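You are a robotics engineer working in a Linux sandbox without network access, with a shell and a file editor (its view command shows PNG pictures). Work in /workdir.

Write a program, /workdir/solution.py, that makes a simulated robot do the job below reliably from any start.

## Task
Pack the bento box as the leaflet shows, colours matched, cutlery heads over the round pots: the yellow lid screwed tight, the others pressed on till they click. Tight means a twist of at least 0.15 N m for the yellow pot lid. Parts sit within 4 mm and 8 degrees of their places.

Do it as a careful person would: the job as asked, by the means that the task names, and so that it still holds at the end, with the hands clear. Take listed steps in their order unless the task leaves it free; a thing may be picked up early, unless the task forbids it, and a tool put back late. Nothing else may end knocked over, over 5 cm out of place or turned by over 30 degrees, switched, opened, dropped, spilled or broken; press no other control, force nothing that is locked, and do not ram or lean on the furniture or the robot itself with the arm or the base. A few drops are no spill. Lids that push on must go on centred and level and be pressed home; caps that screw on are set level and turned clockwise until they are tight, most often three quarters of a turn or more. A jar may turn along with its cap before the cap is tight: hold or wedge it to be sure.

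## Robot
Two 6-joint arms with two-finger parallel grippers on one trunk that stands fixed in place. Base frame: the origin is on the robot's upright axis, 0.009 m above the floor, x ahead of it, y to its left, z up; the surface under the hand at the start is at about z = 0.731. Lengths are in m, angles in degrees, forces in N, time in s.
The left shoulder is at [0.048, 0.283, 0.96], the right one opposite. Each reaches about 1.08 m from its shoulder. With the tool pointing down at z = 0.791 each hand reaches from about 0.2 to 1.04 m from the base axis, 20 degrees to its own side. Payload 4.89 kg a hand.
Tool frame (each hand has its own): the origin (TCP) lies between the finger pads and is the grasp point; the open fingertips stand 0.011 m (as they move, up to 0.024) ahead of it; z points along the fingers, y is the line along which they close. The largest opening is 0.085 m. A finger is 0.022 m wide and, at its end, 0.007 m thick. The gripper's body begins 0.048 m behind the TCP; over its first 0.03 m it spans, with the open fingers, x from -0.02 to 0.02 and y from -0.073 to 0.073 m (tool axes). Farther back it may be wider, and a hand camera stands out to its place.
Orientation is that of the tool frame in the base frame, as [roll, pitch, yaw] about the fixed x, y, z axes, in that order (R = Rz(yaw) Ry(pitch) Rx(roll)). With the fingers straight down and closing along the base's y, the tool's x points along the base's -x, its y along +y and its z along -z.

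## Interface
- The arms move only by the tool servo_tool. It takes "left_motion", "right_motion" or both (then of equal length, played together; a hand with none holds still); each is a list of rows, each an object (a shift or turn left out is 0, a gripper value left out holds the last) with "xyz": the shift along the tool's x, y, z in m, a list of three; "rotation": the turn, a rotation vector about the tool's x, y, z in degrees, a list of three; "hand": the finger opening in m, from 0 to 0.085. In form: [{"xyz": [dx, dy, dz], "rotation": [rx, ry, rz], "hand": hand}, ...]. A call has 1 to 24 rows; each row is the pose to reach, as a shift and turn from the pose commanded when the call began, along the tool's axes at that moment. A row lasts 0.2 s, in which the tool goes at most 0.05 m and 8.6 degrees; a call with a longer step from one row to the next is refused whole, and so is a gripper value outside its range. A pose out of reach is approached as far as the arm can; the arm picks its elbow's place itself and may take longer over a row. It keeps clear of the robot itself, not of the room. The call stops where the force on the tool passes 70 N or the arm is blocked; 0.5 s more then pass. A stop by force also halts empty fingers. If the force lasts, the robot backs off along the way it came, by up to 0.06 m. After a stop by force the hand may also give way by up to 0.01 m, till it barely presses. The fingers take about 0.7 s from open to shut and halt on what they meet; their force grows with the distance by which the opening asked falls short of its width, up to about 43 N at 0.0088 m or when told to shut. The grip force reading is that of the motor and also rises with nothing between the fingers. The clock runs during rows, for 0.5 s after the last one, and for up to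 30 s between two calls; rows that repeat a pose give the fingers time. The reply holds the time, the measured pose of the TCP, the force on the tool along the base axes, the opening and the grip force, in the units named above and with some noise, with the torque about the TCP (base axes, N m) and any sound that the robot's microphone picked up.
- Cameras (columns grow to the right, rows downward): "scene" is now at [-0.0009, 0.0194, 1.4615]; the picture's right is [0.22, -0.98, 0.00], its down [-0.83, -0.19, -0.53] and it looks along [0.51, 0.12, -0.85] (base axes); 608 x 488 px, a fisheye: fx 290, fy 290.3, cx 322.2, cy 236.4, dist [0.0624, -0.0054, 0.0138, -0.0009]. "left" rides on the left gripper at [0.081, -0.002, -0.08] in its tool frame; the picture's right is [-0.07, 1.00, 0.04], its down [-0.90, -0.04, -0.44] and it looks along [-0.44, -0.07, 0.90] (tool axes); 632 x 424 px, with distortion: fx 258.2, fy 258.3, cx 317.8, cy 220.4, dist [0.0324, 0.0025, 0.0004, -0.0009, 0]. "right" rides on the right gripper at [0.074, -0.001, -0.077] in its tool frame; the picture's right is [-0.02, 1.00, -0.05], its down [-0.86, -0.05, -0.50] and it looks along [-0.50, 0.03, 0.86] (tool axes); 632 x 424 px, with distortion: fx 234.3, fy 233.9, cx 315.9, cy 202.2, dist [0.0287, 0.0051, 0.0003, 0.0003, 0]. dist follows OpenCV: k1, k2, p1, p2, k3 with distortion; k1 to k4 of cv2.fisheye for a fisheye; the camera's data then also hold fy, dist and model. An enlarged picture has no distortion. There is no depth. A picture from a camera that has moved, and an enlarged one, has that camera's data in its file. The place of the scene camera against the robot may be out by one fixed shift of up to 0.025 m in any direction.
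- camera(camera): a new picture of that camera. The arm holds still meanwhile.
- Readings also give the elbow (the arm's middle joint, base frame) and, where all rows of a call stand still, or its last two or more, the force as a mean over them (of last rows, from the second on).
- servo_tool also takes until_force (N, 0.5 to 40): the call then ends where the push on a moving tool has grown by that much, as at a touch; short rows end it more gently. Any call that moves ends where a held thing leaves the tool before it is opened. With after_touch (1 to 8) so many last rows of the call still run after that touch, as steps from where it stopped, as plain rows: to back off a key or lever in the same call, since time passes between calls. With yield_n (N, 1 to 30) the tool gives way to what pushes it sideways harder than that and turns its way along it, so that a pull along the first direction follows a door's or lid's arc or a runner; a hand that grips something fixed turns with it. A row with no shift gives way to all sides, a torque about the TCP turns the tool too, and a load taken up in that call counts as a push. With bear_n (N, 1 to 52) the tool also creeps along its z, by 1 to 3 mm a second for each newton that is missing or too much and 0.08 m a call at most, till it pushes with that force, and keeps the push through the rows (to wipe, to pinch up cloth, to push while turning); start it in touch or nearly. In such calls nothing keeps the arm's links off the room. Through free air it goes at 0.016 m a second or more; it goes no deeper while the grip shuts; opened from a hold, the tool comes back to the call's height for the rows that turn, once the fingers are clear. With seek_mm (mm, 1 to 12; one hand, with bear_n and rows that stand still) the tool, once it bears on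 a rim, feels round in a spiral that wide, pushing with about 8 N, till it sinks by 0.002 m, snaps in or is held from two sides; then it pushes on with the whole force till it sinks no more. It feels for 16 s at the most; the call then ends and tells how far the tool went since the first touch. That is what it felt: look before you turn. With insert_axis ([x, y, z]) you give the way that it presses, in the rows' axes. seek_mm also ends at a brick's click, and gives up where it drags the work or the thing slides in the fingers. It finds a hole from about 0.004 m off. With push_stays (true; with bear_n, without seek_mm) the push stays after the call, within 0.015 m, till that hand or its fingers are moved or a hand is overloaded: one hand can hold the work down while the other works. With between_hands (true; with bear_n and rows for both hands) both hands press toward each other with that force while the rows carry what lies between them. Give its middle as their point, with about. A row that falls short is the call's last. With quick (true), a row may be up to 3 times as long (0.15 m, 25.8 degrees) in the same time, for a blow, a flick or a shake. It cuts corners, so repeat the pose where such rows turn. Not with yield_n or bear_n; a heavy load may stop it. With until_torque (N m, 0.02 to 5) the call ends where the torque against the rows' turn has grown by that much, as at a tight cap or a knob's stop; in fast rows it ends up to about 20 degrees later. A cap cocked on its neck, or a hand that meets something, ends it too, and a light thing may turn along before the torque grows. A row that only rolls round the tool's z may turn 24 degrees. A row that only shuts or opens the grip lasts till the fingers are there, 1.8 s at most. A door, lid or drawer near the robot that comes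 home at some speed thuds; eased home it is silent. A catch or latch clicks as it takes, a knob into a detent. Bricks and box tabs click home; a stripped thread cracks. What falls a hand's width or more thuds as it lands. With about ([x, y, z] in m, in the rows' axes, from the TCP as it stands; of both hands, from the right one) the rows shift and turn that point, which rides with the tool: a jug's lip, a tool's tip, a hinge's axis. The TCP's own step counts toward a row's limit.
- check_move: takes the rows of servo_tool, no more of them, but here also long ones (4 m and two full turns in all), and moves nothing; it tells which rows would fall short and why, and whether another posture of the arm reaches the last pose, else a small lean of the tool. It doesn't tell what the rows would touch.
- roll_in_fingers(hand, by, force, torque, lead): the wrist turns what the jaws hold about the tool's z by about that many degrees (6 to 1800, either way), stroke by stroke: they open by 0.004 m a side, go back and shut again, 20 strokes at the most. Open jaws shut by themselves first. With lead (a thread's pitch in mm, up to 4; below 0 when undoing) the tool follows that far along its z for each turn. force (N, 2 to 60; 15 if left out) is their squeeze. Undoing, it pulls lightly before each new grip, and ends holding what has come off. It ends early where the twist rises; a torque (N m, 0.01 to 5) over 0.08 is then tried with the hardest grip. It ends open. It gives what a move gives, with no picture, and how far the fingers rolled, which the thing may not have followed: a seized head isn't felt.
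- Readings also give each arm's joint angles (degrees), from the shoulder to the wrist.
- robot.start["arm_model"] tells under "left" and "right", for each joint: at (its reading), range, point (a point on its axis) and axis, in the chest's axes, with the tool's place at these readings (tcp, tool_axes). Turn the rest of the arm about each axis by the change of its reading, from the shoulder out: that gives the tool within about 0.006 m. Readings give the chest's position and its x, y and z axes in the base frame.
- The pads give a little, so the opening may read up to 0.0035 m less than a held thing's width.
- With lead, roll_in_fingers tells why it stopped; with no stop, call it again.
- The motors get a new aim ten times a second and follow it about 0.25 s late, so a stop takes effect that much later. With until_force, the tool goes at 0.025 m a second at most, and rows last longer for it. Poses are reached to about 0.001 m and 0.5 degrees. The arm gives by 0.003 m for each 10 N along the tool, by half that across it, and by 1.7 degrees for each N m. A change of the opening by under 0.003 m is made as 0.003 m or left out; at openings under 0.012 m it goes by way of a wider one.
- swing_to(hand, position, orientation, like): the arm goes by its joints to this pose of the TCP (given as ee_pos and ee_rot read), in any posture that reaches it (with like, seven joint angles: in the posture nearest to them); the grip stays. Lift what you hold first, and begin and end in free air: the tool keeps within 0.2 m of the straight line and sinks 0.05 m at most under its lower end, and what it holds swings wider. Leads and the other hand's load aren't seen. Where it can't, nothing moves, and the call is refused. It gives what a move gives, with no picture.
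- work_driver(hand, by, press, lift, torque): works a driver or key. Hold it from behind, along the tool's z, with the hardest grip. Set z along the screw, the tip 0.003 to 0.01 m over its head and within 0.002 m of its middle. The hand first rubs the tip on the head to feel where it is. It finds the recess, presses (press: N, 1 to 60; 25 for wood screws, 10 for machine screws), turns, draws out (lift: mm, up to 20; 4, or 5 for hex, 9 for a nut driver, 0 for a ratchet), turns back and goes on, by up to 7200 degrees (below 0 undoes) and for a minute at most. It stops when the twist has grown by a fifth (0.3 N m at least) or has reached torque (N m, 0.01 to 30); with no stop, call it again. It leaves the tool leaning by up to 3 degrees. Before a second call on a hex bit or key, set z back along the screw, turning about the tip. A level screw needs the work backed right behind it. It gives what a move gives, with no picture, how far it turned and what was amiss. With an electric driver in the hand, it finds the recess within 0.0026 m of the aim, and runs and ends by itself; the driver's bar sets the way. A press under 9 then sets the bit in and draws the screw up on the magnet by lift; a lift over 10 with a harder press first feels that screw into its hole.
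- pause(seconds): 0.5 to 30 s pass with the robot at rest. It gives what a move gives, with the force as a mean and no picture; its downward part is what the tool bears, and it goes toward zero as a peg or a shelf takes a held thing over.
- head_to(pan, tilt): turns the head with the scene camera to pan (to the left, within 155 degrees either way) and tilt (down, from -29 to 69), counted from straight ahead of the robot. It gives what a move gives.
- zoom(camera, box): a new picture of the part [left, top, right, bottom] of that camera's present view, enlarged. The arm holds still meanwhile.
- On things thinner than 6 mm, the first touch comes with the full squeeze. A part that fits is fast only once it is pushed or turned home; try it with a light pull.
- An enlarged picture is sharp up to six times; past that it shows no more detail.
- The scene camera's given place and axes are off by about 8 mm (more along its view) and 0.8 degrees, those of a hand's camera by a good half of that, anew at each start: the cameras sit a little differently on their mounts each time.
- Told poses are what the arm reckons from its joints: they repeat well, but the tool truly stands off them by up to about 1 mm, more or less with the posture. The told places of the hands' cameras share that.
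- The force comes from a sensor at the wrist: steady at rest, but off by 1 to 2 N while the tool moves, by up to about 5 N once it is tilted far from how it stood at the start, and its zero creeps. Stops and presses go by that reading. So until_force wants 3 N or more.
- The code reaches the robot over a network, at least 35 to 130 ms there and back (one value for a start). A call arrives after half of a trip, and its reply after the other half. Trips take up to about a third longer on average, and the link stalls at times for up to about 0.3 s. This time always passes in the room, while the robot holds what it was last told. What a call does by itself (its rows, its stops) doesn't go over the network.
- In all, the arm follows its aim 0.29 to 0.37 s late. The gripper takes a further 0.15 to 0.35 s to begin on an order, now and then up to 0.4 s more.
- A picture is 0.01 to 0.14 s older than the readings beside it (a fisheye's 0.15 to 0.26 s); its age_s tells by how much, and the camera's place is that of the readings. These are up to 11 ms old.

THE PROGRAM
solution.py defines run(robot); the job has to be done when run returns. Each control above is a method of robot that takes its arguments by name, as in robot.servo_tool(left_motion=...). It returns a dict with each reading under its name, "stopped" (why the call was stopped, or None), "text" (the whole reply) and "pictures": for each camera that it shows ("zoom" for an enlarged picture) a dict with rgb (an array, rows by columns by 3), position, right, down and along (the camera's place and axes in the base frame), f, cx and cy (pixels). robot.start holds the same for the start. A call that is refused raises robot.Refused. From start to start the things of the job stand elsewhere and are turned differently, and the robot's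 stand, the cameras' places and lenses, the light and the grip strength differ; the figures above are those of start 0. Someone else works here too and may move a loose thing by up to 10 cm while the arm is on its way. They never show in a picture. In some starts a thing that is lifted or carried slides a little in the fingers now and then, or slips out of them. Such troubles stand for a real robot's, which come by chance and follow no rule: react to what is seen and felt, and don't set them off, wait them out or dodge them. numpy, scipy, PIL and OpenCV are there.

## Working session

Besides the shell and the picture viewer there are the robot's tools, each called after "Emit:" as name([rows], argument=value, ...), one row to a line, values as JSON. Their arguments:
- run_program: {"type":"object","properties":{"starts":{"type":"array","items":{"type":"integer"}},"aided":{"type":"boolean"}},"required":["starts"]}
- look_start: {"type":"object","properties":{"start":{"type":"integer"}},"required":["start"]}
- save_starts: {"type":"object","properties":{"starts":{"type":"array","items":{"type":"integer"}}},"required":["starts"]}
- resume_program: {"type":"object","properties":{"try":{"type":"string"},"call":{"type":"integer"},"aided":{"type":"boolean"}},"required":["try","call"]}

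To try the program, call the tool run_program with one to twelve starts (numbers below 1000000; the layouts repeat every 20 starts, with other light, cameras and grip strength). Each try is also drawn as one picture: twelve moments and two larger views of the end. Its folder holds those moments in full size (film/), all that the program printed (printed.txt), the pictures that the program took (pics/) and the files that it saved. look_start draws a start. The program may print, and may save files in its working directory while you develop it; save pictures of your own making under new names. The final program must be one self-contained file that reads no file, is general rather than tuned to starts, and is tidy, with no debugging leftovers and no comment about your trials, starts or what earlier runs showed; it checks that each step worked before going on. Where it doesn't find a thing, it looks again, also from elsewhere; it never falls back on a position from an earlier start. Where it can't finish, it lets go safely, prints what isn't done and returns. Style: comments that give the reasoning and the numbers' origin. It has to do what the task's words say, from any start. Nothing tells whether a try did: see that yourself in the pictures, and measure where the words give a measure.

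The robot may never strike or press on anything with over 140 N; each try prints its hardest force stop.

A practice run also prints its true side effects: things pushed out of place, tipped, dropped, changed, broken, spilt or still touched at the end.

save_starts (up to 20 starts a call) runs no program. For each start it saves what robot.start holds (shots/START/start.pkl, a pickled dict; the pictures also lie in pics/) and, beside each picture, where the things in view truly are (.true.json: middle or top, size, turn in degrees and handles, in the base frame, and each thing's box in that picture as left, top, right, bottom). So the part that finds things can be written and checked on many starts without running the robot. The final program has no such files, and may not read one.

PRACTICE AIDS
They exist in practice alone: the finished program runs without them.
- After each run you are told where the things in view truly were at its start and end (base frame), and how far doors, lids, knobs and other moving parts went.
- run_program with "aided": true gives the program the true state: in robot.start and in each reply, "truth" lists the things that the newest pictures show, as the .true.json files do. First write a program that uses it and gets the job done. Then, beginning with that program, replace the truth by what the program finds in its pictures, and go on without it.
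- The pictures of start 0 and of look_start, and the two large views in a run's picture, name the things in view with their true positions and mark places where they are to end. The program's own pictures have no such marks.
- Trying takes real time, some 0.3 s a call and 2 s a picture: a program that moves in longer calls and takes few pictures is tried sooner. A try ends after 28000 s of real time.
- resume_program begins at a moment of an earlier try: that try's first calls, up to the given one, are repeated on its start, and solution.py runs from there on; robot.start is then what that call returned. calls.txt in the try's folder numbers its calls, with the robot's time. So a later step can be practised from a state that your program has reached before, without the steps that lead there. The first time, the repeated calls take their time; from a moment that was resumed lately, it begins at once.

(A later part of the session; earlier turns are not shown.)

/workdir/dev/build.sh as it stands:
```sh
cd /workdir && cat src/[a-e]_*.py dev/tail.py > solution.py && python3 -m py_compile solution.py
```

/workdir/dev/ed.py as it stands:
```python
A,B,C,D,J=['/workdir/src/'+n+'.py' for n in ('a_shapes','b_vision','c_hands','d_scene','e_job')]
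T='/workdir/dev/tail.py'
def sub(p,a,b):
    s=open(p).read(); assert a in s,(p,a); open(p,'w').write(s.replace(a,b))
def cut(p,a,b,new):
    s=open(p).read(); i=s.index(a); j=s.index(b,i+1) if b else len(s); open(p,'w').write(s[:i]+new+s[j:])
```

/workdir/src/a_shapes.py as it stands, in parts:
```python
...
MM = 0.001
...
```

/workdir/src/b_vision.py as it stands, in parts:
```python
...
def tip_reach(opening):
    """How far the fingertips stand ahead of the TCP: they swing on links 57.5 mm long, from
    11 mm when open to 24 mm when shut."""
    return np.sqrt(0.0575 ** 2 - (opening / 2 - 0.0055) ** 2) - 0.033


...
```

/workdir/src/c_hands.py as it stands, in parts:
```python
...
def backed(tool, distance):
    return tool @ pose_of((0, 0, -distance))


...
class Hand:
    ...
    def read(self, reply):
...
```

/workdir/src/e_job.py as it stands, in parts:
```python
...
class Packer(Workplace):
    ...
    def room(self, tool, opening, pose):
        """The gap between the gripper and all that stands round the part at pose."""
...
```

```bash
cd /workdir && cat src/d_scene.py
```

```text
# ------------------------------------------------------------------------------ the work place

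NOMINAL_TABLE = 0.735       # about where the task puts the table; measured before any grasp
WORK_AREA = ((0.22, 0.95), (-0.72, 0.66))       # x and y: the table within the hands' reach
FOUND = 0.5                 # a search's quality from which a part counts as found
LIKELY = 0.4                # ... and from which it is worth a close look
LEAN = twist((0, 0, 0), (0, np.radians(30), 0))     # of the leaflet, about its foot line
DOTS = Shape(BOX_HALF, 14.5, BOX_HEIGHT, 360,
             [marking('dot', oval(11, 11, seat), FLOOR + 0.3) for seat in SEATS.values()],
             [patch('teal', (-78, -40, 40, 78), (-43, 0, 43), FLOOR)]
             + [patch(colour, *np.add.outer(SEATS[colour], (-3, 3)), FLOOR)
                for colour in ('green', 'red')])


def around(pose, distance):
    return [(middle - distance, middle + distance) for middle in pose[:2, 3]]


def across_leaflet(foot, picture, points):
    """How far aside of the leaflet's middle the lines of sight to these points cross its plane."""
    eye, points = (apply(inverse(foot @ LEAN), v).T for v in (picture.pose[:3, 3], points))
    return eye[1] + (points[1] - eye[1]) * eye[0] / (eye[0] - points[0])


class Workplace:
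    """What is known of the table: its height, the scale, the box and the loose parts."""

    def __init__(self, robot):
        self.robot = robot
        self.hands = [Hand(robot, 'left'), Hand(robot, 'right')]
        self.head = Camera(robot, 'scene')
        self.table, self.scale, self.box = NOMINAL_TABLE, 1.0, None
        self.loose = []         # (name, pose) of the parts that lie on the table
        self.disproved = []     # ... and of those that a close look did not bear out
        self.leaflet, self.leaflet_half = pose_of((2, 0, 0)), 0.0     # out of the way until seen

    @property
    def mm(self):
        """One nominal millimetre in metres."""
        return self.scale * MM

    @property
    def clear_height(self):
        """TCP height at which the shut fingertips pass 20 mm over the box, the tallest part."""
        return self.table + BOX_HEIGHT * self.mm + 0.045

    def hull(self, shape, pose, margin=0.0):
        """Points round a thing's foot and top, margin mm further out."""
        grown = shape.hull + margin * np.sign(shape.hull) * (1, 1, 0)
        return apply(sized(pose, self.scale), grown)

    def set_wrist(self, hand, flipped):
        if hand.flipped != flipped:
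            hand.flip(self.clear_height + 0.07)     # the swing may sink by 50 mm

    def park(self, hand):
        """Out of the other arm's way and of the head camera's view."""
        self.set_wrist(hand, False)
        goal = tool_pose((0.45, 0.42 * hand.sign, 1.05), 0)
        if np.linalg.norm(hand.position - goal[:3, 3]) > 0.02:
            hand.travel(goal, self.clear_height + 0.03)

    def make_ready(self, hand, flipped=False):
        self.park(self.hands[hand.side == 'left'])
        self.set_wrist(hand, flipped)

    def head_picture(self, points):
        return self.head.enlarge(told_pose(self.head.lens), points)

    def head_pictures(self):
        """The work area in overlapping enlargements of about a pixel to the millimetre."""
        for hand in self.hands:
            self.park(hand)
        xs, (y_low, y_high) = WORK_AREA
        return [self.head_picture(list(product(xs, (middle - 0.3, middle + 0.3), [self.table])))
                for middle in np.linspace(y_low + 0.3, y_high - 0.3, 3)]

    def teal_spots(self, pictures):
        """Middles of the large teal areas (the box and its lid), those without a handle first."""
        (x_low, x_high), (y_low, y_high) = WORK_AREA
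        grid = np.mgrid[x_low:x_high:0.005, y_low:y_high:0.005]
        places = np.dstack([*grid, np.full(grid[0].shape, self.table + 0.035)])
        teal, white = (sum(p.coloured(p.project(places), colour) for p in pictures) > 0
                       for colour in ('teal', 'white'))
        share = cv2.GaussianBlur(teal - 3.0 * white, (0, 0), 8)
        spots = []
        while len(spots) < 3 and share.max() > 0.3:
            spots.append(places.reshape(-1, 3)[share.argmax()])
            share[np.linalg.norm(places - spots[-1], axis=2) < 0.16] = 0
        return spots

    def spot_dots(self, hand, middle, yaw, height, aside):
        """Look into the empty box from a given side.  Returns the picture and the box's pose and
        scale that explain its dots, or None."""
        over = pose_of((*middle[:2], self.table + height), yaw)
        hand.travel(over @ pose_of((0.01, aside, 0)) @ DOWNWARD, self.clear_height, opening=0.085)
        corners = [(x, y, 0.06 - height) for x in (-0.12, 0.13) for y in (-0.13, 0.13)]
        picture = hand.look(apply(over, corners), margin=7 * MM)
        found = [(quality, pose, scale) for scale in (0.94, 1.0, 1.06)
                 for quality, pose in search(DOTS, scale, picture, around(over, 0.12), self.table,
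                                             step=6.0, rise=15.0, count=1)]
        quality, pose, scale = max(found, key=lambda entry: entry[0], default=(0, None, None))
        return (picture, pose, scale) if quality > FOUND else None

    def calibrate(self, hand, middle):
        """Find how the hand's camera really sits, with the box's pose and the scale.

        Turning the wrist shows the camera's offset from the tool's axis, shifting it gives the
        scale, and a touch on the box's floor gives the offset along the axis.
        """
        self.make_ready(hand)
        views = []
        for yaw, height, aside in ((0, 0.24, 0), (0, 0.2, 0.08), (0, 0.2, -0.08),
                                   (-100, 0.19, 0), (0, 0.14, 0), (100, 0.19, 0)):
            if yaw > 0:     # the last view then shows that the box has stood still meanwhile
                floor = self.touch_floor(hand, views[-1][1])
            view = self.spot_dots(hand, middle, yaw, height, aside)
            if view is None and not views:
                raise Setback('the box is not where it seemed to be')
            if view:
                views.append(view)
                middle = view[1][:3, 3]
        pictures = [view[0] for view in views]
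        guess = pose_of((*middle[:2], self.table), yaw_of(views[-1][1]))
        dots = np.array([(*seat, FLOOR) for seat in SEATS.values()])
        seen = np.array([p.project(apply(sized(pose, scale), dots)) for p, pose, scale in views])
        # The camera's error (5 mm and half a degree), the box's pose, the scale.
        spread = np.array([0.005] * 3 + [0.01] * 3 + [0.03, 0.03, 0.02, 0.1, 0.1])

        def to_camera(x, picture):
            return (inverse(picture.told @ twist(x[:3], x[3:6]))
                    @ sized(guess @ twist(x[6:9], (0, 0, x[9])), 1 + x[10]))

        def misses(x):
            pixels = [p.pixels(apply(to_camera(x, p), dots)) for p in pictures]
            return np.r_[(pixels - seen).ravel(), x / spread]

        rough = least_squares(misses, np.zeros(11), x_scale=spread)
        fine, support = fit_edges(EMPTY_BOX, pictures, lambda x, p: to_camera(rough.x + x, p),
                                  spread, 3.0)
        if len(views) < 5 or abs(rough.fun).max() > 5 or support < 0.6:
            raise Setback('the views of the box do not agree')
        x = rough.x + fine
        box, scale = guess @ twist(x[6:9], (0, 0, x[9])), 1 + x[10]
        rise = floor - FLOOR * scale * MM - box[2, 3]
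        along_tool = inverse(hand.mount) @ pose_of((0, 0, -rise)) @ hand.mount
        hand.camera.error = along_tool @ twist(x[:3], x[3:6])
        self.box, self.scale = raised(box, rise), scale
        self.table = self.box[2, 3]
        return scale

    def touch_floor(self, hand, box):
        """The height of the box's floor, felt where the seats leave the most of it free.  Of two
        touches the lower counts, in case one should meet a seat's ring."""
        heights = []
        for aside in (0.008, 0.02):
            above = tool_pose((*apply(box, (aside, 0, 0))[:2], self.clear_height + 0.02),
                              wrap(yaw_of(box) + 90, 180))
            hand.move(above, opening=0.02)
            met = hand.feel(raised(above, -0.08), step=5 * MM)
            if met or hand.feel(raised(above, -0.14), 3.0, 1.5 * MM):
                heights.append(hand.position[2] - tip_reach(0.02))
            hand.move(above)
        if not heights or abs(min(heights) - box[2, 3]) > 0.035:
            raise Setback("the box's floor was not felt")
        return min(heights)

    def box_guesses(self):
        """Where the box may be: where it was, where the head sees teal, or anywhere ahead."""
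        if self.box is not None:
            yield self.box[:3, 3]
        for count in (1, 2, 3):
            yield from self.teal_spots(self.head_pictures())[:count]
        yield from (np.array((x, y, 0)) for x in (0.5, 0.66) for y in (0, 0.2, -0.2))

    def set_up(self):
        """Calibrate the cameras, and see where everything lies."""
        scales = []
        for hand in self.hands:
            for middle in self.box_guesses():
                try:
                    scales.append(self.calibrate(hand, middle))
                    break
                except Setback as setback:
                    print(f'{setback}; looking again')
            else:
                raise Setback('the empty box was not found')
        self.scale = np.mean(scales)
        pictures = self.head_pictures()
        self.calibrate_head()
        self.spot_leaflet()
        self.survey(pictures, [name for name in SHAPES if 'fallen' not in name])

    def calibrate_head(self):
        """The head camera's shift follows from where it sees the box."""
        told = told_pose(self.head.lens)
        picture = self.head_picture(self.hull(BOX, self.box, 60))
        for quality, seen in search(BOX, self.scale, picture, around(self.box, 0.07), self.table,
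                                    step=8.0, rise=15.0)[:1]:
            if quality > FOUND:
                self.head.error = inverse(told) @ pose_of(self.box[:3, 3] - seen[:3, 3]) @ told

    def spot_leaflet(self):
        """The hands have to keep off the leaflet, the largest white area behind the box.
        Notes the middle of its foot line and its half width."""
        picture = self.head_picture(list(product((0.6, 1.15), (-0.55, 0.55), [self.table])))
        grid = np.mgrid[0.6:1.15:0.003, -0.55:0.55:0.003]
        places = np.dstack([*grid, np.full(grid[0].shape, self.table)])
        paleness = sample(picture.smooth, picture.project(places)).min(2)
        white = paleness > 0.7 * np.percentile(paleness, 92)
        areas = label(uniform_filter(1.0 * white, 5) > 0.5)[0]      # across its ruled lines
        white = areas == 1 + np.bincount(areas.ravel(), minlength=2)[1:].argmax()
        front = places[white & (white.cumsum(0) == 1)]
        if not 0.35 < 0.003 * len(front) < 0.8:
            return      # unseen, it is still felt: the hands go down on guard
        # Parts may hide stretches of the foot: the line with the most points on it is taken.
        foot = max((pose_of(point, yaw) for point in front[::5] for yaw in range(-25, 26)),
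                   key=lambda line: (abs(apply(inverse(line), front)[:, 0]) < 0.003).sum())
        low, high = np.percentile(across_leaflet(foot, picture, places[white]), (10, 90))
        self.leaflet = foot @ pose_of((0, (low + high) / 2, 0))
        self.leaflet_half = (high - low) / 2 / 0.8

    def leaflet_gap(self, points):
        """How far the points keep off the leaflet's stand, less what the head may be out by."""
        x, y, _ = apply(inverse(self.leaflet @ LEAN), points).T
        return np.maximum(-x, abs(y) - self.leaflet_half).min() - 0.005

    def spot_box(self, pictures):
        """Find the box anew after it has been moved.  Where only a corner of it shows, a box
        across it would fit as well; the one that has turned less is taken."""
        found = [(quality, pose) for picture in pictures for quality, pose in search(
            BOX, self.scale, picture, around(self.box, 0.14), self.table, step=6.0)
            if abs(wrap(yaw_of(pose) - yaw_of(self.box), 180)) < 45]
        quality, pose = max(found, key=lambda entry: entry[0], default=(0, None))
        if quality > FOUND:
            self.note_box(pose)
        return quality > FOUND

    def note_box(self, pose):
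        """Its outline is the same both ways round; the way that the dots showed is kept."""
        self.box = pose_of((*pose[:2, 3], self.table),
                           yaw_of(self.box) + wrap(yaw_of(pose) - yaw_of(self.box), 180))

    def stand_height(self, name):
        """The dividers stand 5.5 mm up, in the slots of their rack."""
        return self.table + (5.5 * self.mm if name == 'divider' else 0)

    def find(self, name, picture, region, z, **options):
        """Where a part is seen, as (quality, pose).  The leaflet's edge is no divider."""
        return [(quality, at_height(pose, z))
                for quality, pose in search(SHAPES[name], self.scale, picture, region, z, **options)
                if name != 'divider' or (inverse(self.leaflet) @ pose)[0, 3] < 0
                or abs(across_leaflet(self.leaflet, picture, pose[:3, 3] + 0.044 * UP))
                > self.leaflet_half + 0.015]

    def on_other_part(self, name, pose):
        """Whether a third of the part's outline would lie on a part that has been noted."""
        hull = self.hull(SHAPES[name], pose)
        return any((abs(apply(inverse(sized(place, self.scale)), hull)[:, :2])
                    < SHAPES[other].half + 4).all(1).mean() > 1 / 3 or apart(pose, place) < 0.022
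                   for other, place in self.loose)

    def distrust(self, name, pose):
        """Each sighting that was not borne out weakens the later ones, most at the same place."""
        return sum(0.3 if apart(pose, place) < 0.022 else 0.07
                   for other, place in self.disproved if other == name)

    def survey(self, pictures, names):
        """Note where the named parts are seen.  Each place goes to the shape that fits it best,
        to a divider last, as the white edges of other parts may pass for one."""
        for picture in pictures:        # so that a part counts even if the box hides half of it
            picture.hide(self.hull(BOX, self.box, 2)[len(BOX.footprint):])
        found = [(quality - self.distrust(name, pose), name, pose)
                 for name, picture in product(names, pictures)
                 for quality, pose in self.find(name, picture, WORK_AREA, self.stand_height(name),
                                                rise=8.0, count=6)
                 if any(hand.distance(pose) < REACH for hand in self.hands)]
        self.loose = []
        for quality, name, pose in sorted(found, key=lambda e: (e[1] == 'divider') / 5 - e[0]):
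            missing = sum(other == name for other, _ in self.loose) < 1 + (name == 'divider')
            if missing and quality > LIKELY and not self.on_other_part(name, pose):
                self.loose.append((name, pose))
```

```bash
cd /workdir && sed -n 1,330p src/e_job.py
```

```text
# ----------------------------------------------------------------------------------- the job

STEPS = [['ice pack'], ['divider', 'divider'], list(COLOUR_OF),
         [f'{colour} lid' for colour in COLOUR_OF.values()],
         ['cutlery rest'], ['spoon', 'fork'], ['box lid']]
# What stays standing of the dividers' rack, round the place of each divider that has been taken.
RACK = Shape((38, 11), 2, 22, 180, [rim('tint', rounded(38, 11, 2), 22)], [])
# Where a part that caught on its guides is tried next (tool axes): steps of about its play.
NUDGES = [pose_of((x * MM, y * MM, 0)) for x, y in (
    (0, 0.9), (0, -0.9), (1.4, 0), (-1.4, 0), (1.4, 0.9), (-1.4, -0.9), (1.4, -0.9), (-1.4, 0.9),
    (2.8, 0), (-2.8, 0))]
PATIENCE = 12       # setbacks in a row after which the job is given up
KNUCKLE = 0.036     # the knuckles, 38 mm above the fingertips, have to stay over the box's rim


@dataclass
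class Part:
    """How a part is taken and where it goes, in nominal millimetres.  The places are those of the
    box's dots and slots and of the print on the rest; the levels add up from the parts' heights.

    width, tips, top: its width between the pads, the fingertips' lowest and highest level on it,
        and its height there.
    along: the places along it where it may be taken, the best first.
    on, places: what it goes on, and its places (x, y, z, yaw) in that thing's frame.
    entry, proud: the heights over its place at which it meets its guides, and up to which it may
        stand when it has been set between them.
    aside: how far the tool stands off (m, its x and y) so that the part does not hide its place.
    """

    width: float
    tips: tuple
    top: float
    along: tuple
    on: str = 'table'
    places: list = ()
    entry: float = 8
    proud: float = 8
    aside: tuple = (0, 0)


PARTS = {
    'ice pack': Part(24, (24, 36), 44, (0,), 'box', [(0, 0, FLOOR, 90)], 68, 14),
    'fallen ice pack': Part(11.2, (19.7, 19.7), 24, (0,)),       # taken by its upper ribs
    'divider': Part(4, (26, 38), 44, (0, -12, 12), 'box',
                    [(x, 0, FLOOR, 0) for x in (-58.7, 58.7)], 68, 14, (0, 0.03)),
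    'cutlery rest': Part(54, (2, 2), 14, (0, -15, 15, -30, 30), 'box', [(0, 0, 48, 0)], 24, 3.5),
    'box lid': Part(16, (19, 27), 34.5, (0,), 'box', [(0, 0, 64.4, 0)], 8, 3.5, (0, 0.045)),
}
for piece, lane in LANES.items():       # taken between the rest's posts
    PARTS[piece] = Part(12, (2.5, 4), 9, (-22, -10, -38), 'cutlery rest',
                        [(-0.3, lane, REST_TOP, 0)], 8, 1.3, (0.035, 0))
for container, hue in COLOUR_OF.items():
    # Round things go in with the fingers along the box, where there is the most room.
    oblong = SHAPES[container].symmetry > 0
    grips = (0, -8, 8) if oblong else (0,)
    PARTS[container] = Part(2 * SHAPES[container].half[1], (26, 33), 38, grips, 'box',
                            [(*SEATS[hue], FLOOR, 0 if oblong else 90)], 6, 2)
    length, width = 2 * SHAPES[container].half
    PARTS[f'fallen {container}'] = Part(length, (width - 34, width - 30), width, (0,))
    PARTS[f'{hue} lid'] = Part(2 * SHAPES[f'{hue} lid'].half[1], (5 if oblong else 3.5, 6), 11,
                               grips, container, [(0, 0, 30, 0)], 9,
                               6.8 if hue == 'yellow' else 4, (-0.045, 0))


def upright(name):
    return name.removeprefix('fallen ')


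class Packer(Workplace):
    def __init__(self, robot):
        super().__init__(robot)
        self.to_do = [list(step) for step in STEPS]
        self.packed = {}        # name: pose in the box's frame
        self.racks = []
        self.failed_grasps = []

    def in_frame(self, x, y, z, yaw=0.0):
        return pose_of(np.multiply((x, y, z), self.mm), yaw)

    def place_of(self, name):
        """Where the next part of this name belongs, in the box's frame."""
        part = PARTS[name]
        place = self.in_frame(*part.places[self.to_do[0].count(name) - 1])
        if name == 'divider':       # its inner slot is in the ice pack, which has 1.5 mm of play
            inner, reach = self.packed['ice pack'][:2, 3], 100 * self.mm * np.sign(place[0, 3])
            return place @ pose_of((*inner / 2, 0), -np.degrees(inner[1] / reach))
        return place if part.on == 'box' else self.packed[part.on] @ place

    # ------------------------------------------------------------------------------- taking

    def obstacles(self, pose):
        """Points on all that stands round the part at pose."""
        things = [(SHAPES[name], place) for name, place in self.loose if apart(place, pose) > 0.015]
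        things += [(SHAPES[name], self.box @ place) for name, place in self.packed.items()]
        things += [(BOX, self.box)] + [(RACK, place) for place in self.racks]
        return np.vstack([self.hull(*thing) for thing in things])

    def room(self, tool, opening, pose):
        """The gap between the gripper and all that stands round the part at pose."""
        x, y, z = apply(inverse(tool), self.obstacles(pose)).T
        gaps = []
        for xs, ys, zs in gripper_blocks(opening):
            # Heights are known better than places, so a gap overhead counts threefold.
            gaps += [np.max([xs[0] - x, x - xs[1], ys[0] - y, y - ys[1], 3 * (z - zs[1])], 0).min(),
                     self.leaflet_gap(apply(tool, list(product(xs, ys, zs))))]
        return min(gaps)

    def gap(self, name, pose, place):
        """The level gap to all other things if the part at pose lay at place instead."""
        middles = [other[:3, 3] for _, other in self.loose] + [self.box[:3, 3]]
        points = apply(inverse(place), np.vstack([self.obstacles(pose), middles]))
        return (abs(points[:, :2]) - SHAPES[name].half * self.mm).max(1).min()

    def hand_for(self, pose):
        return max(self.hands, key=lambda hand: hand.sign * pose[1, 3])

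    def best_grasp(self, name, pose):
        """(merit, hand, tool pose, opening) of the grasp with the most room."""
        part, shape = PARTS[name], SHAPES[name]
        width = part.width * self.mm
        over_rim = self.table + BOX_HEIGHT * self.mm - KNUCKLE - pose[2, 3]
        low, high = np.multiply(part.tips, self.mm)
        if name in COLOUR_OF:
            low = max(low, over_rim - FLOOR * self.mm)
        tips = [low, np.clip(over_rim, low, high)]
        hand = self.hand_for(pose)
        grasps = []
        # The camera allows the hand a lean of 30 degrees toward it and 60 away from it, which
        # makes the quarter turn that sets a fallen part upright.
        fallen = 'fallen' in name
        lean = pivoted((0.011, 0, tip_reach(width)), (0, -30 * fallen, 0))
        turns = range(-180, 180, shape.symmetry if fallen else 180 if shape.symmetry else 15)
        for along, tip, turn in product(part.along, tips, turns):
            grip = tool_pose((along * self.mm, 0, tip + tip_reach(width)), turn) @ lean
            tools = [pose @ grip]
            if shape.symmetry == 360 and not fallen:
                tools.append(self.box @ self.place_of(name) @ grip)
            # A camera on the robot's side stays clear of the leaflet.
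            cost = (MM * (part.along.index(along) + tips.index(tip))
                    + 2 * MM * (yaw_of(tools[0]) / 180) ** 2
                    + 3 * MM * hand.is_near(tools[0]) + (hand.distance(tools[0]) > REACH)
                    + sum(abs(wrap(hand.wrist(tool) + 180 * (hand.is_near(tool) != hand.flipped)))
                          > WRIST_RANGE for tool in tools)
                    + 10 * MM * sum(apart(tool, tools[0]) < 4 * MM
                                    and abs(turn_between(tool, tools[0])[2]) < 20
                                    for tool in self.failed_grasps))
            for play in (0.012, 0.007) if width > 0.01 else (0.012,):
                merit = min(self.room(tools[0], width + play, pose), 0.005) + 0.3 * play - cost
                grasps.append((merit, hand, tools[0], width + play))
        return max(grasps, key=lambda grasp: grasp[0])

    def hide_packed(self, pictures):
        """Mask those of this step's parts that are in place, as they look like the next one."""
        for picture, name in product(pictures, self.packed.keys() & STEPS[-len(self.to_do)]):
            picture.hide(self.hull(SHAPES[name], self.box @ self.packed[name], 1.5))

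    def recognise(self, picture, pose, distance, heights):
        """The best match near a pose among this step's parts, as (name, pose), or None.  A tilted
        outline fits more easily than a level one, so more is asked of it."""
        self.hide_packed([picture])
        found = [(quality - self.distrust(name, place) / 4, name, place)
                 for name, z in product(SHAPES, heights) if upright(name) in self.to_do[0]
                 for quality, place in self.find(name, picture, around(pose, distance), z)]
        if all(quality <= FOUND for quality, _, _ in found):
            fits = [(name, *fit_askew(SHAPES[name], self.scale, picture, place))
                    for quality, name, place in found if quality > 0.15 and 'fallen' not in name]
            found = [(quality - 0.15, name, place) for name, quality, place in fits
                     if tilt_of(place) < 30]
        quality, name, place = max(found, key=lambda entry: entry[0], default=(0, None, None))
        return (name, place) if quality > FOUND else None

    def forget(self, pose):
        self.loose = [entry for entry in self.loose if apart(entry[1], pose) > 0.015]

    def doubt(self, name, pose, reason):
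        """A close look has not borne out a part's place."""
        self.forget(pose)
        self.disproved.append((name, pose))
        raise Setback(f'the {name} {reason}')

    def wanted(self):
        """This step's parts whose places are known."""
        return [entry for entry in self.loose if upright(entry[0]) in self.to_do[0]]

    def look_from_above(self, spot, distance, heights):
        """Look for this step's parts round a spot, with the nearer hand's camera."""
        hand = self.hand_for(spot)
        self.make_ready(hand)
        hand.travel(tool_pose((*spot[:2, 3], self.clear_height + 0.07), 0), self.clear_height,
                    opening=0.085)
        seen = self.recognise(hand.look(), spot, distance, heights)
        if seen:
            self.forget(seen[1])
            self.loose.append(seen)

    def look_about(self):
        """Look for this step's parts: with the head, then in the box, then all over the table."""
        pictures = self.head_pictures()
        self.spot_box(pictures)
        self.survey(pictures, {name for step in self.to_do for name in step})
        if not self.wanted():
            levels = np.array((FLOOR, 34, 42, 48, 56))      # the floor and what may stand on it
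            self.look_from_above(self.box, 0.1, self.table + levels * self.mm)
        for y, x in product((-0.15, -0.42, 0.15, 0.42), (0.43, 0.66)):
            if not self.wanted():
                self.look_from_above(pose_of((x, y, 0)), 0.17,
                                     [self.stand_height(self.to_do[0][0])])

    def approach(self):
        """Bring a hand over one of this step's parts, and follow the part until it is seen to lie
        still right under the fingers.  Returns its name, its pose, the grasp and the picture."""
        if not self.wanted():
            self.look_about()
        if not self.wanted():
            raise Setback(f'no {self.to_do[0][0]} is to be seen')
        name, pose = noted = max(self.wanted(), key=lambda entry: (
            'fallen' not in entry[0], self.best_grasp(*entry)[0]))      # each part taken makes room
        grasp = self.best_grasp(name, pose)
        for near in (False, True, True, True):
            _, hand, tool, opening = grasp
            if hand.distance(tool) > REACH:
                break
            self.make_ready(hand, hand.is_near(tool))
            height = self.clear_height + (0 if near else 0.04)
            hand.travel(tool_pose((*tool[:2, 3], height), yaw_of(tool)), height, opening=0.085)
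            picture = hand.look(self.hull(SHAPES[name], pose, 25))
            seen = (self.recognise(picture, pose, 0.016, [pose[2, 3]])
                    or self.recognise(hand.look(), pose, 0.13, [pose[2, 3]]))
            self.forget(pose)
            if seen is None:
                break
            self.forget(seen[1])
            self.loose.append(seen)
            still = near and apart(seen[1], pose) < 3 * MM
            name, pose = seen
            grasp = self.best_grasp(name, pose)
            if still and grasp[1] is hand:
                return name, pose, grasp, picture
        self.forget(pose)
        self.doubt(*noted, 'is not where it was seen')

    def grips(self, hand, name):
        """Close the fingers, gently on the thin cups.  Returns whether the part is between them."""
        width = PARTS[name].width * self.mm
        squeeze = 0.004 if name in COLOUR_OF else 0.012
        hand.holding = None
        hand.fingers(width - squeeze)
        if -0.75 * min(squeeze, width, 0.006) < hand.opening - width < 2 * MM:
            hand.holding = name
        return hand.holding == name

    def drag_clear(self, hand, name, pose):
        """Slide a flat part to where there is room to grip it, under the shut fingertips."""
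        def merit(shift):
            place = shift @ pose
            gap = min(self.gap(name, pose, place), 3 * MM)
            return self.best_grasp(name, place)[0] + 3 * gap - 0.01 * apart(place, pose)

        self.forget(pose)
        steps = np.linspace(-0.03, 0.03, 7)
        shift = max((pose_of((x, y, 0)) for x, y in product(steps, steps)), key=merit)
        middle = pose[:3, 3] + tip_reach(0) * UP
        tools = [tool_pose(middle, hand.heading(middle) + turn) for turn in range(-150, 151, 15)]
        tool = max(tools, key=lambda tool: self.room(raised(tool, 7 * self.mm), 0, pose))
        self.withdraw(hand)
        hand.move(at_height(tool, self.clear_height), opening=0)
        hand.feel(tool, step=3 * MM)
        if hand.position[2] < middle[2] + (PARTS[name].top + 3) * self.mm:
            hand.follow(hand.line(hand.aim, shift @ hand.aim, 4 * MM), bear_n=6)
        hand.lift_off()
        self.loose.append((name, shift @ pose))

    def take(self):
        """Grip one of this step's parts.  Returns the hand, the part's name and its pose."""
        name, pose, (_, hand, tool, opening), high_view = self.approach()
        shape, top = SHAPES[name], pose[2, 3] + PARTS[name].top * self.mm
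        hover = backed(tool, (top - tool[2, 3]) / -tool[2, 2] + tip_reach(opening) + 4 * MM)
        hand.move(at_height(hover, self.clear_height), opening=opening)
        met = hand.feel(hover, step=5 * MM)
        low_view = hand.look(self.hull(shape, pose, 12))
        seen, support = fit_standing(shape, self.scale, [low_view], pose, rise=0)
        if support < LIKELY or apart(seen, pose) > 4 * MM:
            self.doubt(name, pose, 'is no longer where it was seen')
        # A part that has fallen may stand on something; two views give its level within 2 mm.
        level = fit_standing(shape, self.scale, [high_view, low_view], seen, rise=5)[0]
        if abs(level - seen)[2, 3] > 3 * MM:
            seen = level
        tool = pose_of((seen - pose)[:3, 3]) @ tool
        if met or hand.feel(tool, step=3 * MM) or not self.grips(hand, name):
            self.failed_grasps.append(tool)
            hand.fingers(opening)
            if top < self.table + 15 * self.mm and self.room(tool, opening, pose) < 2 * MM:
                self.drag_clear(hand, name, pose)
            raise Setback(f'the fingers did not get round the {name}')
        self.forget(pose)
        if name == 'divider':
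            self.racks.append(at_height(seen, self.table))
        if not shape.symmetry:
            seen[:3, :3] = (tool @ DOWNWARD)[:3, :3]
        if 'fallen' in name:        # its top is the side toward the camera
            size = sized(np.eye(4), self.scale)
            seen = seen @ pose_of(yaw=180 * (seen[:3, 0] @ tool[:3, 0] < 0))
            seen = seen @ size @ shape.stance @ inverse(size)
        return hand, name, seen

    def lift(self, hand, name, pose):
        above = raised(hand.aim, self.carry_height - self.hull(SHAPES[name], pose)[:, 2].min())
        hand.rise(0.02, step=0.006)
        hand.move(above, self.before_leaflet(name, above), step=0.015)

    def before_leaflet(self, name, tool):
        """The nearest pose from which a carried part can be turned and moved aside freely."""
        radius = max(np.linalg.norm(SHAPES[name].half) * self.mm, 0.07)
        overlap = (inverse(self.leaflet) @ tool)[0, 3] + radius - 0.03   # it leans away that far
        return pose_of(-max(overlap, 0) * self.leaflet[:3, 0]) @ tool

    # ------------------------------------------------------------------------------ placing

    @property
    def carry_height(self):
        """Height of a carried part's underside: low, in case it should fall."""
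        return self.table + BOX_HEIGHT * self.mm + 0.012

    def over(self, goal, held):
        return raised(goal, self.carry_height - (goal @ held)[2, 3])

    def goal_for(self, hand, name, held, like=None):
        """The tool pose that puts the held part in its place; of equal ones, the nearest to the
```

```bash
cd /workdir && sed -n 331,660p src/e_job.py
```

```text
        yaw 'like', else the one with the camera on the robot's side."""
        turns = (0,) if SHAPES[name].symmetry == 360 else (0, 180)
        place = self.box @ self.place_of(name)
        goals = [place @ pose_of(yaw=turn) @ inverse(held) for turn in turns]
        return min(goals, key=lambda goal: (abs(hand.wrist(goal)) > WRIST_RANGE,
                                            abs(wrap(yaw_of(goal) - (like or 0)))))

    def find_box(self, hand, tool, aside=0.0, cover=None):
        """Measure the box with the tool at this height and turn.  The camera sees little behind
        itself, so it goes over the near wall.  cover: what the hand holds, in the tool's frame."""
        for enough in (0.7, 0.45):
            back = abs((inverse(self.box) @ tool)[:2, 0]) @ BOX_HALF * self.mm - hand.mount[0, 3]
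            station = pose_of((*(self.box - tool)[:2, 3], 0)) @ tool
            hand.travel(station @ pose_of((back - 0.005, aside, 0)), station[2, 3])
            picture = hand.look(self.hull(BOX, self.box, 15), cover=cover)
            pose, support = fit_pose(BOX, self.scale, [picture], self.box, (2, 2, 0.3), (0, 0, 2))
            if support > enough:
                self.note_box(pose)
                return picture
            self.spot_box([hand.look(cover=cover),
                           self.head_picture(self.hull(BOX, self.box, 120))])
        raise Setback('the box is not where it was')

    def sight_held(self, hand, name, held):
        """The part's pose in the hand.  It may have slid down between the pads, less likely in
        any other way, so a move is believed only where it fits the picture that much better."""
        shape = SHAPES[name]
        picture = hand.look(self.hull(shape, hand.pose @ held, 14))

        def fit(along, drop, free_along, free_drop):
            guess = hand.pose @ pose_of((along * MM, 0, drop * MM)) @ held
            return fit_pose(shape, self.scale, [picture], guess, (free_along, 0.4, free_drop),
                            (0.1, free_along / 8, 0.2 if shape.symmetry else 0), pivot=hand.pose)

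        def merit(entry):
            move = inverse(hand.pose) @ entry[0] @ inverse(held)
            along, _, drop = move[:3, 3] / MM
            return entry[1] - 0.03 * (abs(along) + tilt_of(move) + max(-drop, 0.2 * drop))

        fits = [fit(0, 0, 0.5, 0.2)] + [fit(0, drop, 0.2, 5) for drop in (0, 5, 10)]
        fits += [fit(along, 4, 5, 5) for along in (0, -6, 6)]
        pose, support = max(fits, key=merit)
        if support < FOUND:
            raise Setback(f'the {name} is not seen in the fingers')
        return inverse(hand.pose) @ pose

    def remeasure(self, name, pictures, shift):
        """Update the pose of a packed part that may have shifted (mm, along and across it)."""
        shape = RIBS if name == 'ice pack' else SHAPES[name].without_foot()
        self.hide_packed(pictures)
        pose, support = fit_pose(shape, self.scale, pictures, self.box @ self.packed[name],
                                 (*shift, 0), (0, 0, 1 if shape.symmetry else 0), 3.0)
        if support > LIKELY:
            self.packed[name] = inverse(self.box) @ pose

    def sight(self, hand, name, held):
        """From over the rim, measure the box, what the part goes on, and the held part."""
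        part, cover = PARTS[name], self.hull(SHAPES[name], held, 4)
        pictures = [self.find_box(hand, self.over(self.goal_for(hand, name, held), held),
                                  part.aside[1], cover)]
        if name == 'divider':
            self.remeasure('ice pack', pictures, (1.5, 0))
        elif part.on != 'box':
            hover = self.over(self.goal_for(hand, name, held, yaw_of(hand.pose)), held)
            hand.move(hover @ pose_of((*part.aside, 0)))
            base = self.hull(SHAPES[part.on], self.box @ self.packed[part.on], 12)
            pictures.append(hand.look(base, cover=cover))
            # The hand hides all that would tell where the rest lies lengthwise.
            self.remeasure(part.on, pictures, (0 if name in LANES else 1, 1))
        return self.sight_held(hand, name, held)

    def lower(self, hand, goal, part, nudges, seek=False, slid=0.0):
        """Lower the held part until it stands.  If it catches on its guides, it is lifted and
        tried a little aside, or with seek slid about on them.  Returns whether it stands at the
        right depth.  slid: how far it seems to have slid down in the fingers, which is unsure."""
        def height():       # the pads give by 0.1 mm a newton
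            return hand.position[2] - goal[2, 3] + 0.1 * MM * hand.force[2]

        def set_down(tool):
            hand.feel(raised(tool, beyond - 1.5 * MM), step=1.5 * MM)
            if proud < height() < proud + 2.5 * MM:     # it may just hang askew in the fingers
                hand.bear(8)

        proud, beyond = part.proud * self.mm + slid / 5, -3.5 * MM - slid
        # A finger's sloping back may brush the box's rim on the way, which stops the first call.
        hand.feel(raised(goal, part.entry * self.mm + 3 * MM), step=4 * MM)
        set_down(goal)
        if seek and height() > proud:
            hand.bear(8, seek_mm=4)
        for nudge in nudges:
            if height() > proud:
                hand.relax()
                hand.move(raised(hand.aim, 3 * MM), raised(goal @ nudge, height() + 4 * MM))
                set_down(goal @ nudge)
        return beyond < height() <= proud and np.linalg.norm(turn_between(goal, hand.pose)) < 4

    def box_is_there(self, hand, name, held):
        """Whether the box has stood still while the hand went down into it."""
        picture = hand.look(cover=self.hull(SHAPES[name], held))
        self.hide_packed([picture])
        return any(fit_pose(shape, self.scale, [picture], self.box, (2, 2, 0.3), (0, 0, 2))[1]
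                   > LIKELY for shape in (BOX, DOTS))

    def off_the_wall(self, name, goal, held):
        """A finger is 13 mm thick, and a tub's lid leaves a nominal 12.4 mm to the box's wall.  So
        the hand leans inward, about the lid's inner edge; once let go, the lid drops level."""
        inward = np.sign((self.box - goal)[:3, 3] @ goal[:3, 1])
        lean = 2.3 * max(0, 13.3 - 12.4 * self.scale)
        edge = (0, inward * SHAPES[name].half[1] * self.mm, held[2, 3])
        return goal @ pivoted(edge, (inward * lean, 0, 0))

    def nudges(self, name, goal):
        """A divider's outer end enters its slot first, so it is first swung about that end."""
        if name != 'divider':
            return NUDGES
        place = self.place_of(name)
        end = (np.sign(place[0, 3]) * SHAPES[name].half[0] * self.mm, 0, 0)
        end = apply(inverse(goal) @ self.box @ place, end)
        return [pivoted(end, (0, 0, turn)) for turn in (-0.5, 0.5)] + NUDGES

    def set_in(self, hand, name, held):
        """Bring the held part into its place; the fingers stay shut."""
        part = PARTS[name]
        cramped, depth = part.on.endswith('tub'), held[2, 3]
        for attempt in range(3):
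            held = self.sight(hand, name, held)
            if held[2, 3] < depth + 2 * MM:     # the picture tells depth only to within 2 mm
                held[2, 3] = depth
            goal = self.goal_for(hand, name, held, yaw_of(hand.pose))
            if cramped:
                goal = self.off_the_wall(name, goal, held)
            hover = self.over(goal, held)
            hand.move(hover, step=0.02)
            # A part that has slid in the fingers also stops high, so it is soon looked at again.
            # Seeking can swivel a long part in the fingers, so there it comes last.
            if self.lower(hand, goal, part, self.nudges(name, goal)[:None if attempt else 4],
                          seek=attempt >= (0 if cramped else 1 if 'lid' in name else 2),
                          slid=held[2, 3] - depth):
                if apart(hand.pose, goal) > 3 * MM:     # seeking drags the light box along
                    self.box[:2, 3] += (hand.pose - goal)[:2, 3]
                on_floor = part.places[0][2] == FLOOR   # where the depth is right anywhere
                if attempt or not on_floor or self.box_is_there(hand, name, held):
                    return
            hand.move(raised(hand.aim, 0.01), hover, step=0.008)
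        raise Setback(f'the {name} does not go in')

    def put_down(self, hand, name, tool):
        """Set the held part down with the tool at this pose or, failing that, where it is."""
        above = raised(tool, self.carry_height - self.table)
        try:
            hand.travel(self.before_leaflet(name, above), above[2, 3] + 0.02)
            hand.move(above)
            self.lower(hand, tool, PARTS[name], NUDGES)
        except Setback:
            if self.grips(hand, name):
                hand.holding = None
                hand.feel(at_height(hand.aim, tool[2, 3]))

    def set_aside(self, hand, name, held, place):
        """Part with what the hand holds, if it still does; at that place if it can."""
        if self.grips(hand, name):
            self.put_down(hand, name, place @ inverse(held))
        below = hand.pose @ held
        self.let_go(hand, name)
        self.loose.append((upright(name), pose_of((*below[:2, 3], place[2, 3]), yaw_of(below))))

    def free_place(self, hand, name, pose, held):
        """Where a part that was taken at pose can stand upright, with room for it and the hand."""
        def standing(x, y):
            # Where the hand will lean far, it leans outward, so that the wrist's links stay high.
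            sideways = hand.heading(np.array((x, y + 0.22 * hand.sign))) + 90 - 90 * hand.sign
            return pose_of((x, y, self.table), sideways if tilt_of(pose) > 45 else yaw_of(pose))

        def merit(place):
            tool = place @ inverse(held)
            gap = min(self.gap(name, pose, place), self.room(tool, 0.085, pose),
                      self.leaflet_gap(self.hull(SHAPES[name], place)), 0.025)
            return (gap - 0.02 * apart(place, pose) - (abs(hand.wrist(tool)) > WRIST_RANGE)
                    - (not 0.32 < hand.distance(tool) < (FLIPPED_REACH if hand.flipped else REACH)))

        return max((standing(x, hand.sign * y) for x in np.arange(0.32, 0.72, 0.02)
                    for y in np.arange(0, 0.43, 0.02)), key=merit)

    def let_go(self, hand, name):
        """Open by the gripper's least step, as there is little room in the box."""
        hand.holding = None
        hand.relax()
        width = PARTS[name].width * self.mm
        for play in (3, 5.5, 8):        # a finger may halt on the box's wall
            hand.fingers(max(width + play * MM, 0.014))
            if hand.opening > width + 1.2 * MM:
                break
        self.withdraw(hand)

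    def withdraw(self, hand):
        if hand.position[2] < self.clear_height + 0.02:
            hand.move(backed(hand.aim, 0.015), step=0.004)
            hand.rise(max(0.01, self.clear_height - hand.position[2]))

    def lean_on(self, hand, name, yaw):
        """Set the shut fingertips on the middle of a lid.  Returns how high the lid stands."""
        pose = self.box @ self.place_of(name)
        goal = tool_pose(pose[:3, 3] + (PARTS[name].top * self.mm + tip_reach(0)) * UP, yaw)
        hand.move(at_height(goal, hand.position[2]))
        if hand.opening > 2 * MM:
            hand.fingers(0)
        if not hand.feel(raised(goal, 0.008), step=5 * MM):
            hand.feel(raised(goal, -0.004), step=1.5 * MM)
        height = hand.position[2] - goal[2, 3]
        if not -2.5 * MM < height < (PARTS[name].proud + 1) * self.mm:
            raise Setback(f'the {name} does not lie true')
        return height

    def press_home(self, hand, name, clicks):
        """Press until the lid has clicked, or at least has sunk as it does then.  Push fits take
        up to 45 N."""
        height = self.lean_on(hand, name, yaw_of(hand.pose))
        for force in (15, 30, 52):
            hand.bear(force)
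            if hand.clicks > clicks:
                break
        hand.lift_off()
        if hand.clicks == clicks:
            sunk = height - self.lean_on(hand, name, yaw_of(hand.pose))
            hand.lift_off()
            if sunk < 0.9 * MM:
                raise Setback(f'the {name} does not click')

    def screw_tight(self, hand):
        """There is no room to hold the pot, so it is wedged by pressing it on the box's floor.
        A grip slides at 25 N, too little for that, so the fingertips turn the lid from on top.
        Each newton holds the pot with about 0.006 N m."""
        def stroke(force, torque):
            heights.append(self.lean_on(hand, 'yellow lid', 72))
            stopped = hand.screw(144, force, torque)
            hand.lift_off()
            return stopped

        heights = []
        if not (any(stroke(30, 0.12) and heights[-1] < 2.5 * MM for _ in range(8))
                and any(stroke(52, torque) for torque in (0.24, 0.24, 0.21, 0.18, 0.16))):
            raise Setback('the yellow lid does not get tight')

    def rides_on_stop(self, shape, picture, pose):
        """Whether a piece of cutlery lies with its head on the lane's stop, which is 6 mm high."""
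        tipped, _ = fit_pose(shape, self.scale, [picture], pose, (2, 2, 0), (0, 3, 2),
                             pivot=pose @ self.in_frame(-shape.half[0], 0, 0))
        return 2 * shape.half[0] * tipped[2, 0] > 3 or apart(tipped, pose) > 3 * MM

    def inspect(self, hand, name):
        """Check in a picture that the part is in its place, and note its exact pose."""
        shape, place = SHAPES[name].without_foot(), self.place_of(name)
        enough = 0.45 if name in ('ice pack', 'divider', *LANES) else 0.65     # guides shade these
        for side, turn in enumerate((0, 90)):
            above = tool_pose((*hand.position[:2], self.clear_height + 0.03),
                              yaw_of(self.box @ place) + turn)
            # Cutlery is looked at from its handle's end, all else from the robot's side.
            if abs(hand.wrist(above)) > WRIST_RANGE if name in LANES else abs(yaw_of(above)) > 90:
                above = above @ pose_of(yaw=180)
            hand.travel(above, above[2, 3], opening=0.085)
            pictures = [] if name == 'box lid' else [self.find_box(hand, above)]
            above[:2, 3] = (self.box @ place)[:2, 3]
            back = shape.half[side] * self.mm - hand.mount[0, 3] - 0.012    # camera over its end
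            hand.move(above @ pose_of((back, 0, 0)))
            pictures.append(hand.look(self.hull(shape, self.box @ place, 12)))
            pose, support = fit_pose(shape, self.scale, pictures[-1:], self.box @ place, (2, 2, 0),
                                     (0, 0, 2 if shape.symmetry else 0), 3.0)
            if support < enough or colour_match(shape, self.scale, pictures[-1], pose) < FOUND:
                continue
            if name in LANES:
                if self.rides_on_stop(shape, pictures[-1], pose):
                    break
                for picture in pictures:        # the rest may have slid along with it
                    picture.hide(self.hull(shape, pose, 1.5))
                self.remeasure('cutlery rest', pictures, (2, 2))
            if apart(pose, self.box @ self.place_of(name)) < 3.5 * MM:
                self.packed[name] = inverse(self.box) @ pose
                return
        self.loose.append((name, self.box @ place))
        raise Setback(f'the {name} is not seen in its place')

    def pack_one(self):
        """Pack one part of the present step."""
        hand, name, pose = self.take()
        held, clicks = inverse(hand.pose) @ pose, hand.clicks
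        squared = inverse(tool_pose(hand.position, yaw_of(hand.pose))) @ pose
        squared[1, 3], squared[:3, :3] = 0, squared[:3, :3].round()     # as the pads leave it
        fallback = pose
        try:
            self.lift(hand, upright(name), pose)
            if hand.flipped or tilt_of(pose) > 3:       # such a grasp is of no use at the box
                fallback = self.free_place(hand, upright(name), pose, held)
                raise Setback(f'the {name} has to be set down for another grasp')
            self.set_in(hand, name, squared)
            if name == 'yellow lid':    # the fingers keep it level until its thread has caught
                hand.screw(48, 8, 0.15)
        except Setback:
            self.set_aside(hand, name, held, fallback)
            raise
        self.let_go(hand, name)
        if name == 'yellow lid':
            self.screw_tight(hand)
        elif name.endswith('lid'):
            self.press_home(hand, name, clicks)
        self.inspect(hand, name)
        self.to_do[0].remove(name)
        self.to_do = [step for step in self.to_do if step]

    def pack(self):
        setbacks = 0
        while self.to_do:
            try:
                self.pack_one()
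                setbacks = 0
            except Setback as setback:
                setbacks += 1
                if setbacks == PATIENCE:
                    raise
                print(f'{setback}; trying again')
                for hand in self.hands:
                    self.withdraw(hand)
                if setbacks % 3 == 0:       # so that everything is looked for afresh
                    self.loose = []
```

```bash
cd /workdir && cat > /tmp/e1.py <<'EOF'
exec(open('/workdir/dev/ed.py').read())
sub(J,"""            # A camera on the robot's side stays clear of the leaflet.
            cost =""","""            # Costs are in metres of room.  Slight ones: a second-best spot, a camera toward the
            # leaflet, a flipped wrist, a grasp that has failed.  What a joint forbids costs 1.
            cost =""")
sub(J,"""            for play in (0.012, 0.007) if width > 0.01 else (0.012,):
""","""            # The jaws open 6 mm a side wider than the part, or 3.5 mm where it is cramped, but
            # never to under 12 mm, where they would first open wider.  5 mm of room are plenty.
            for play in (0.012, 0.007) if width > 0.01 else (0.012,):
""")
sub(J,"""        hover = backed(tool, (top - tool[2, 3]) / -tool[2, 2] + tip_reach(opening) + 4 * MM)
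""","""        # The last look is with the fingertips 4 mm over the part, as it may still be moved.
        hover = backed(tool, (top - tool[2, 3]) / -tool[2, 2] + tip_reach(opening) + 4 * MM)
""")
EOF
python3 /tmp/e1.py && sh dev/build.sh && awk 'length>100' src/*.py | head; echo ok
```

```text
ok
```

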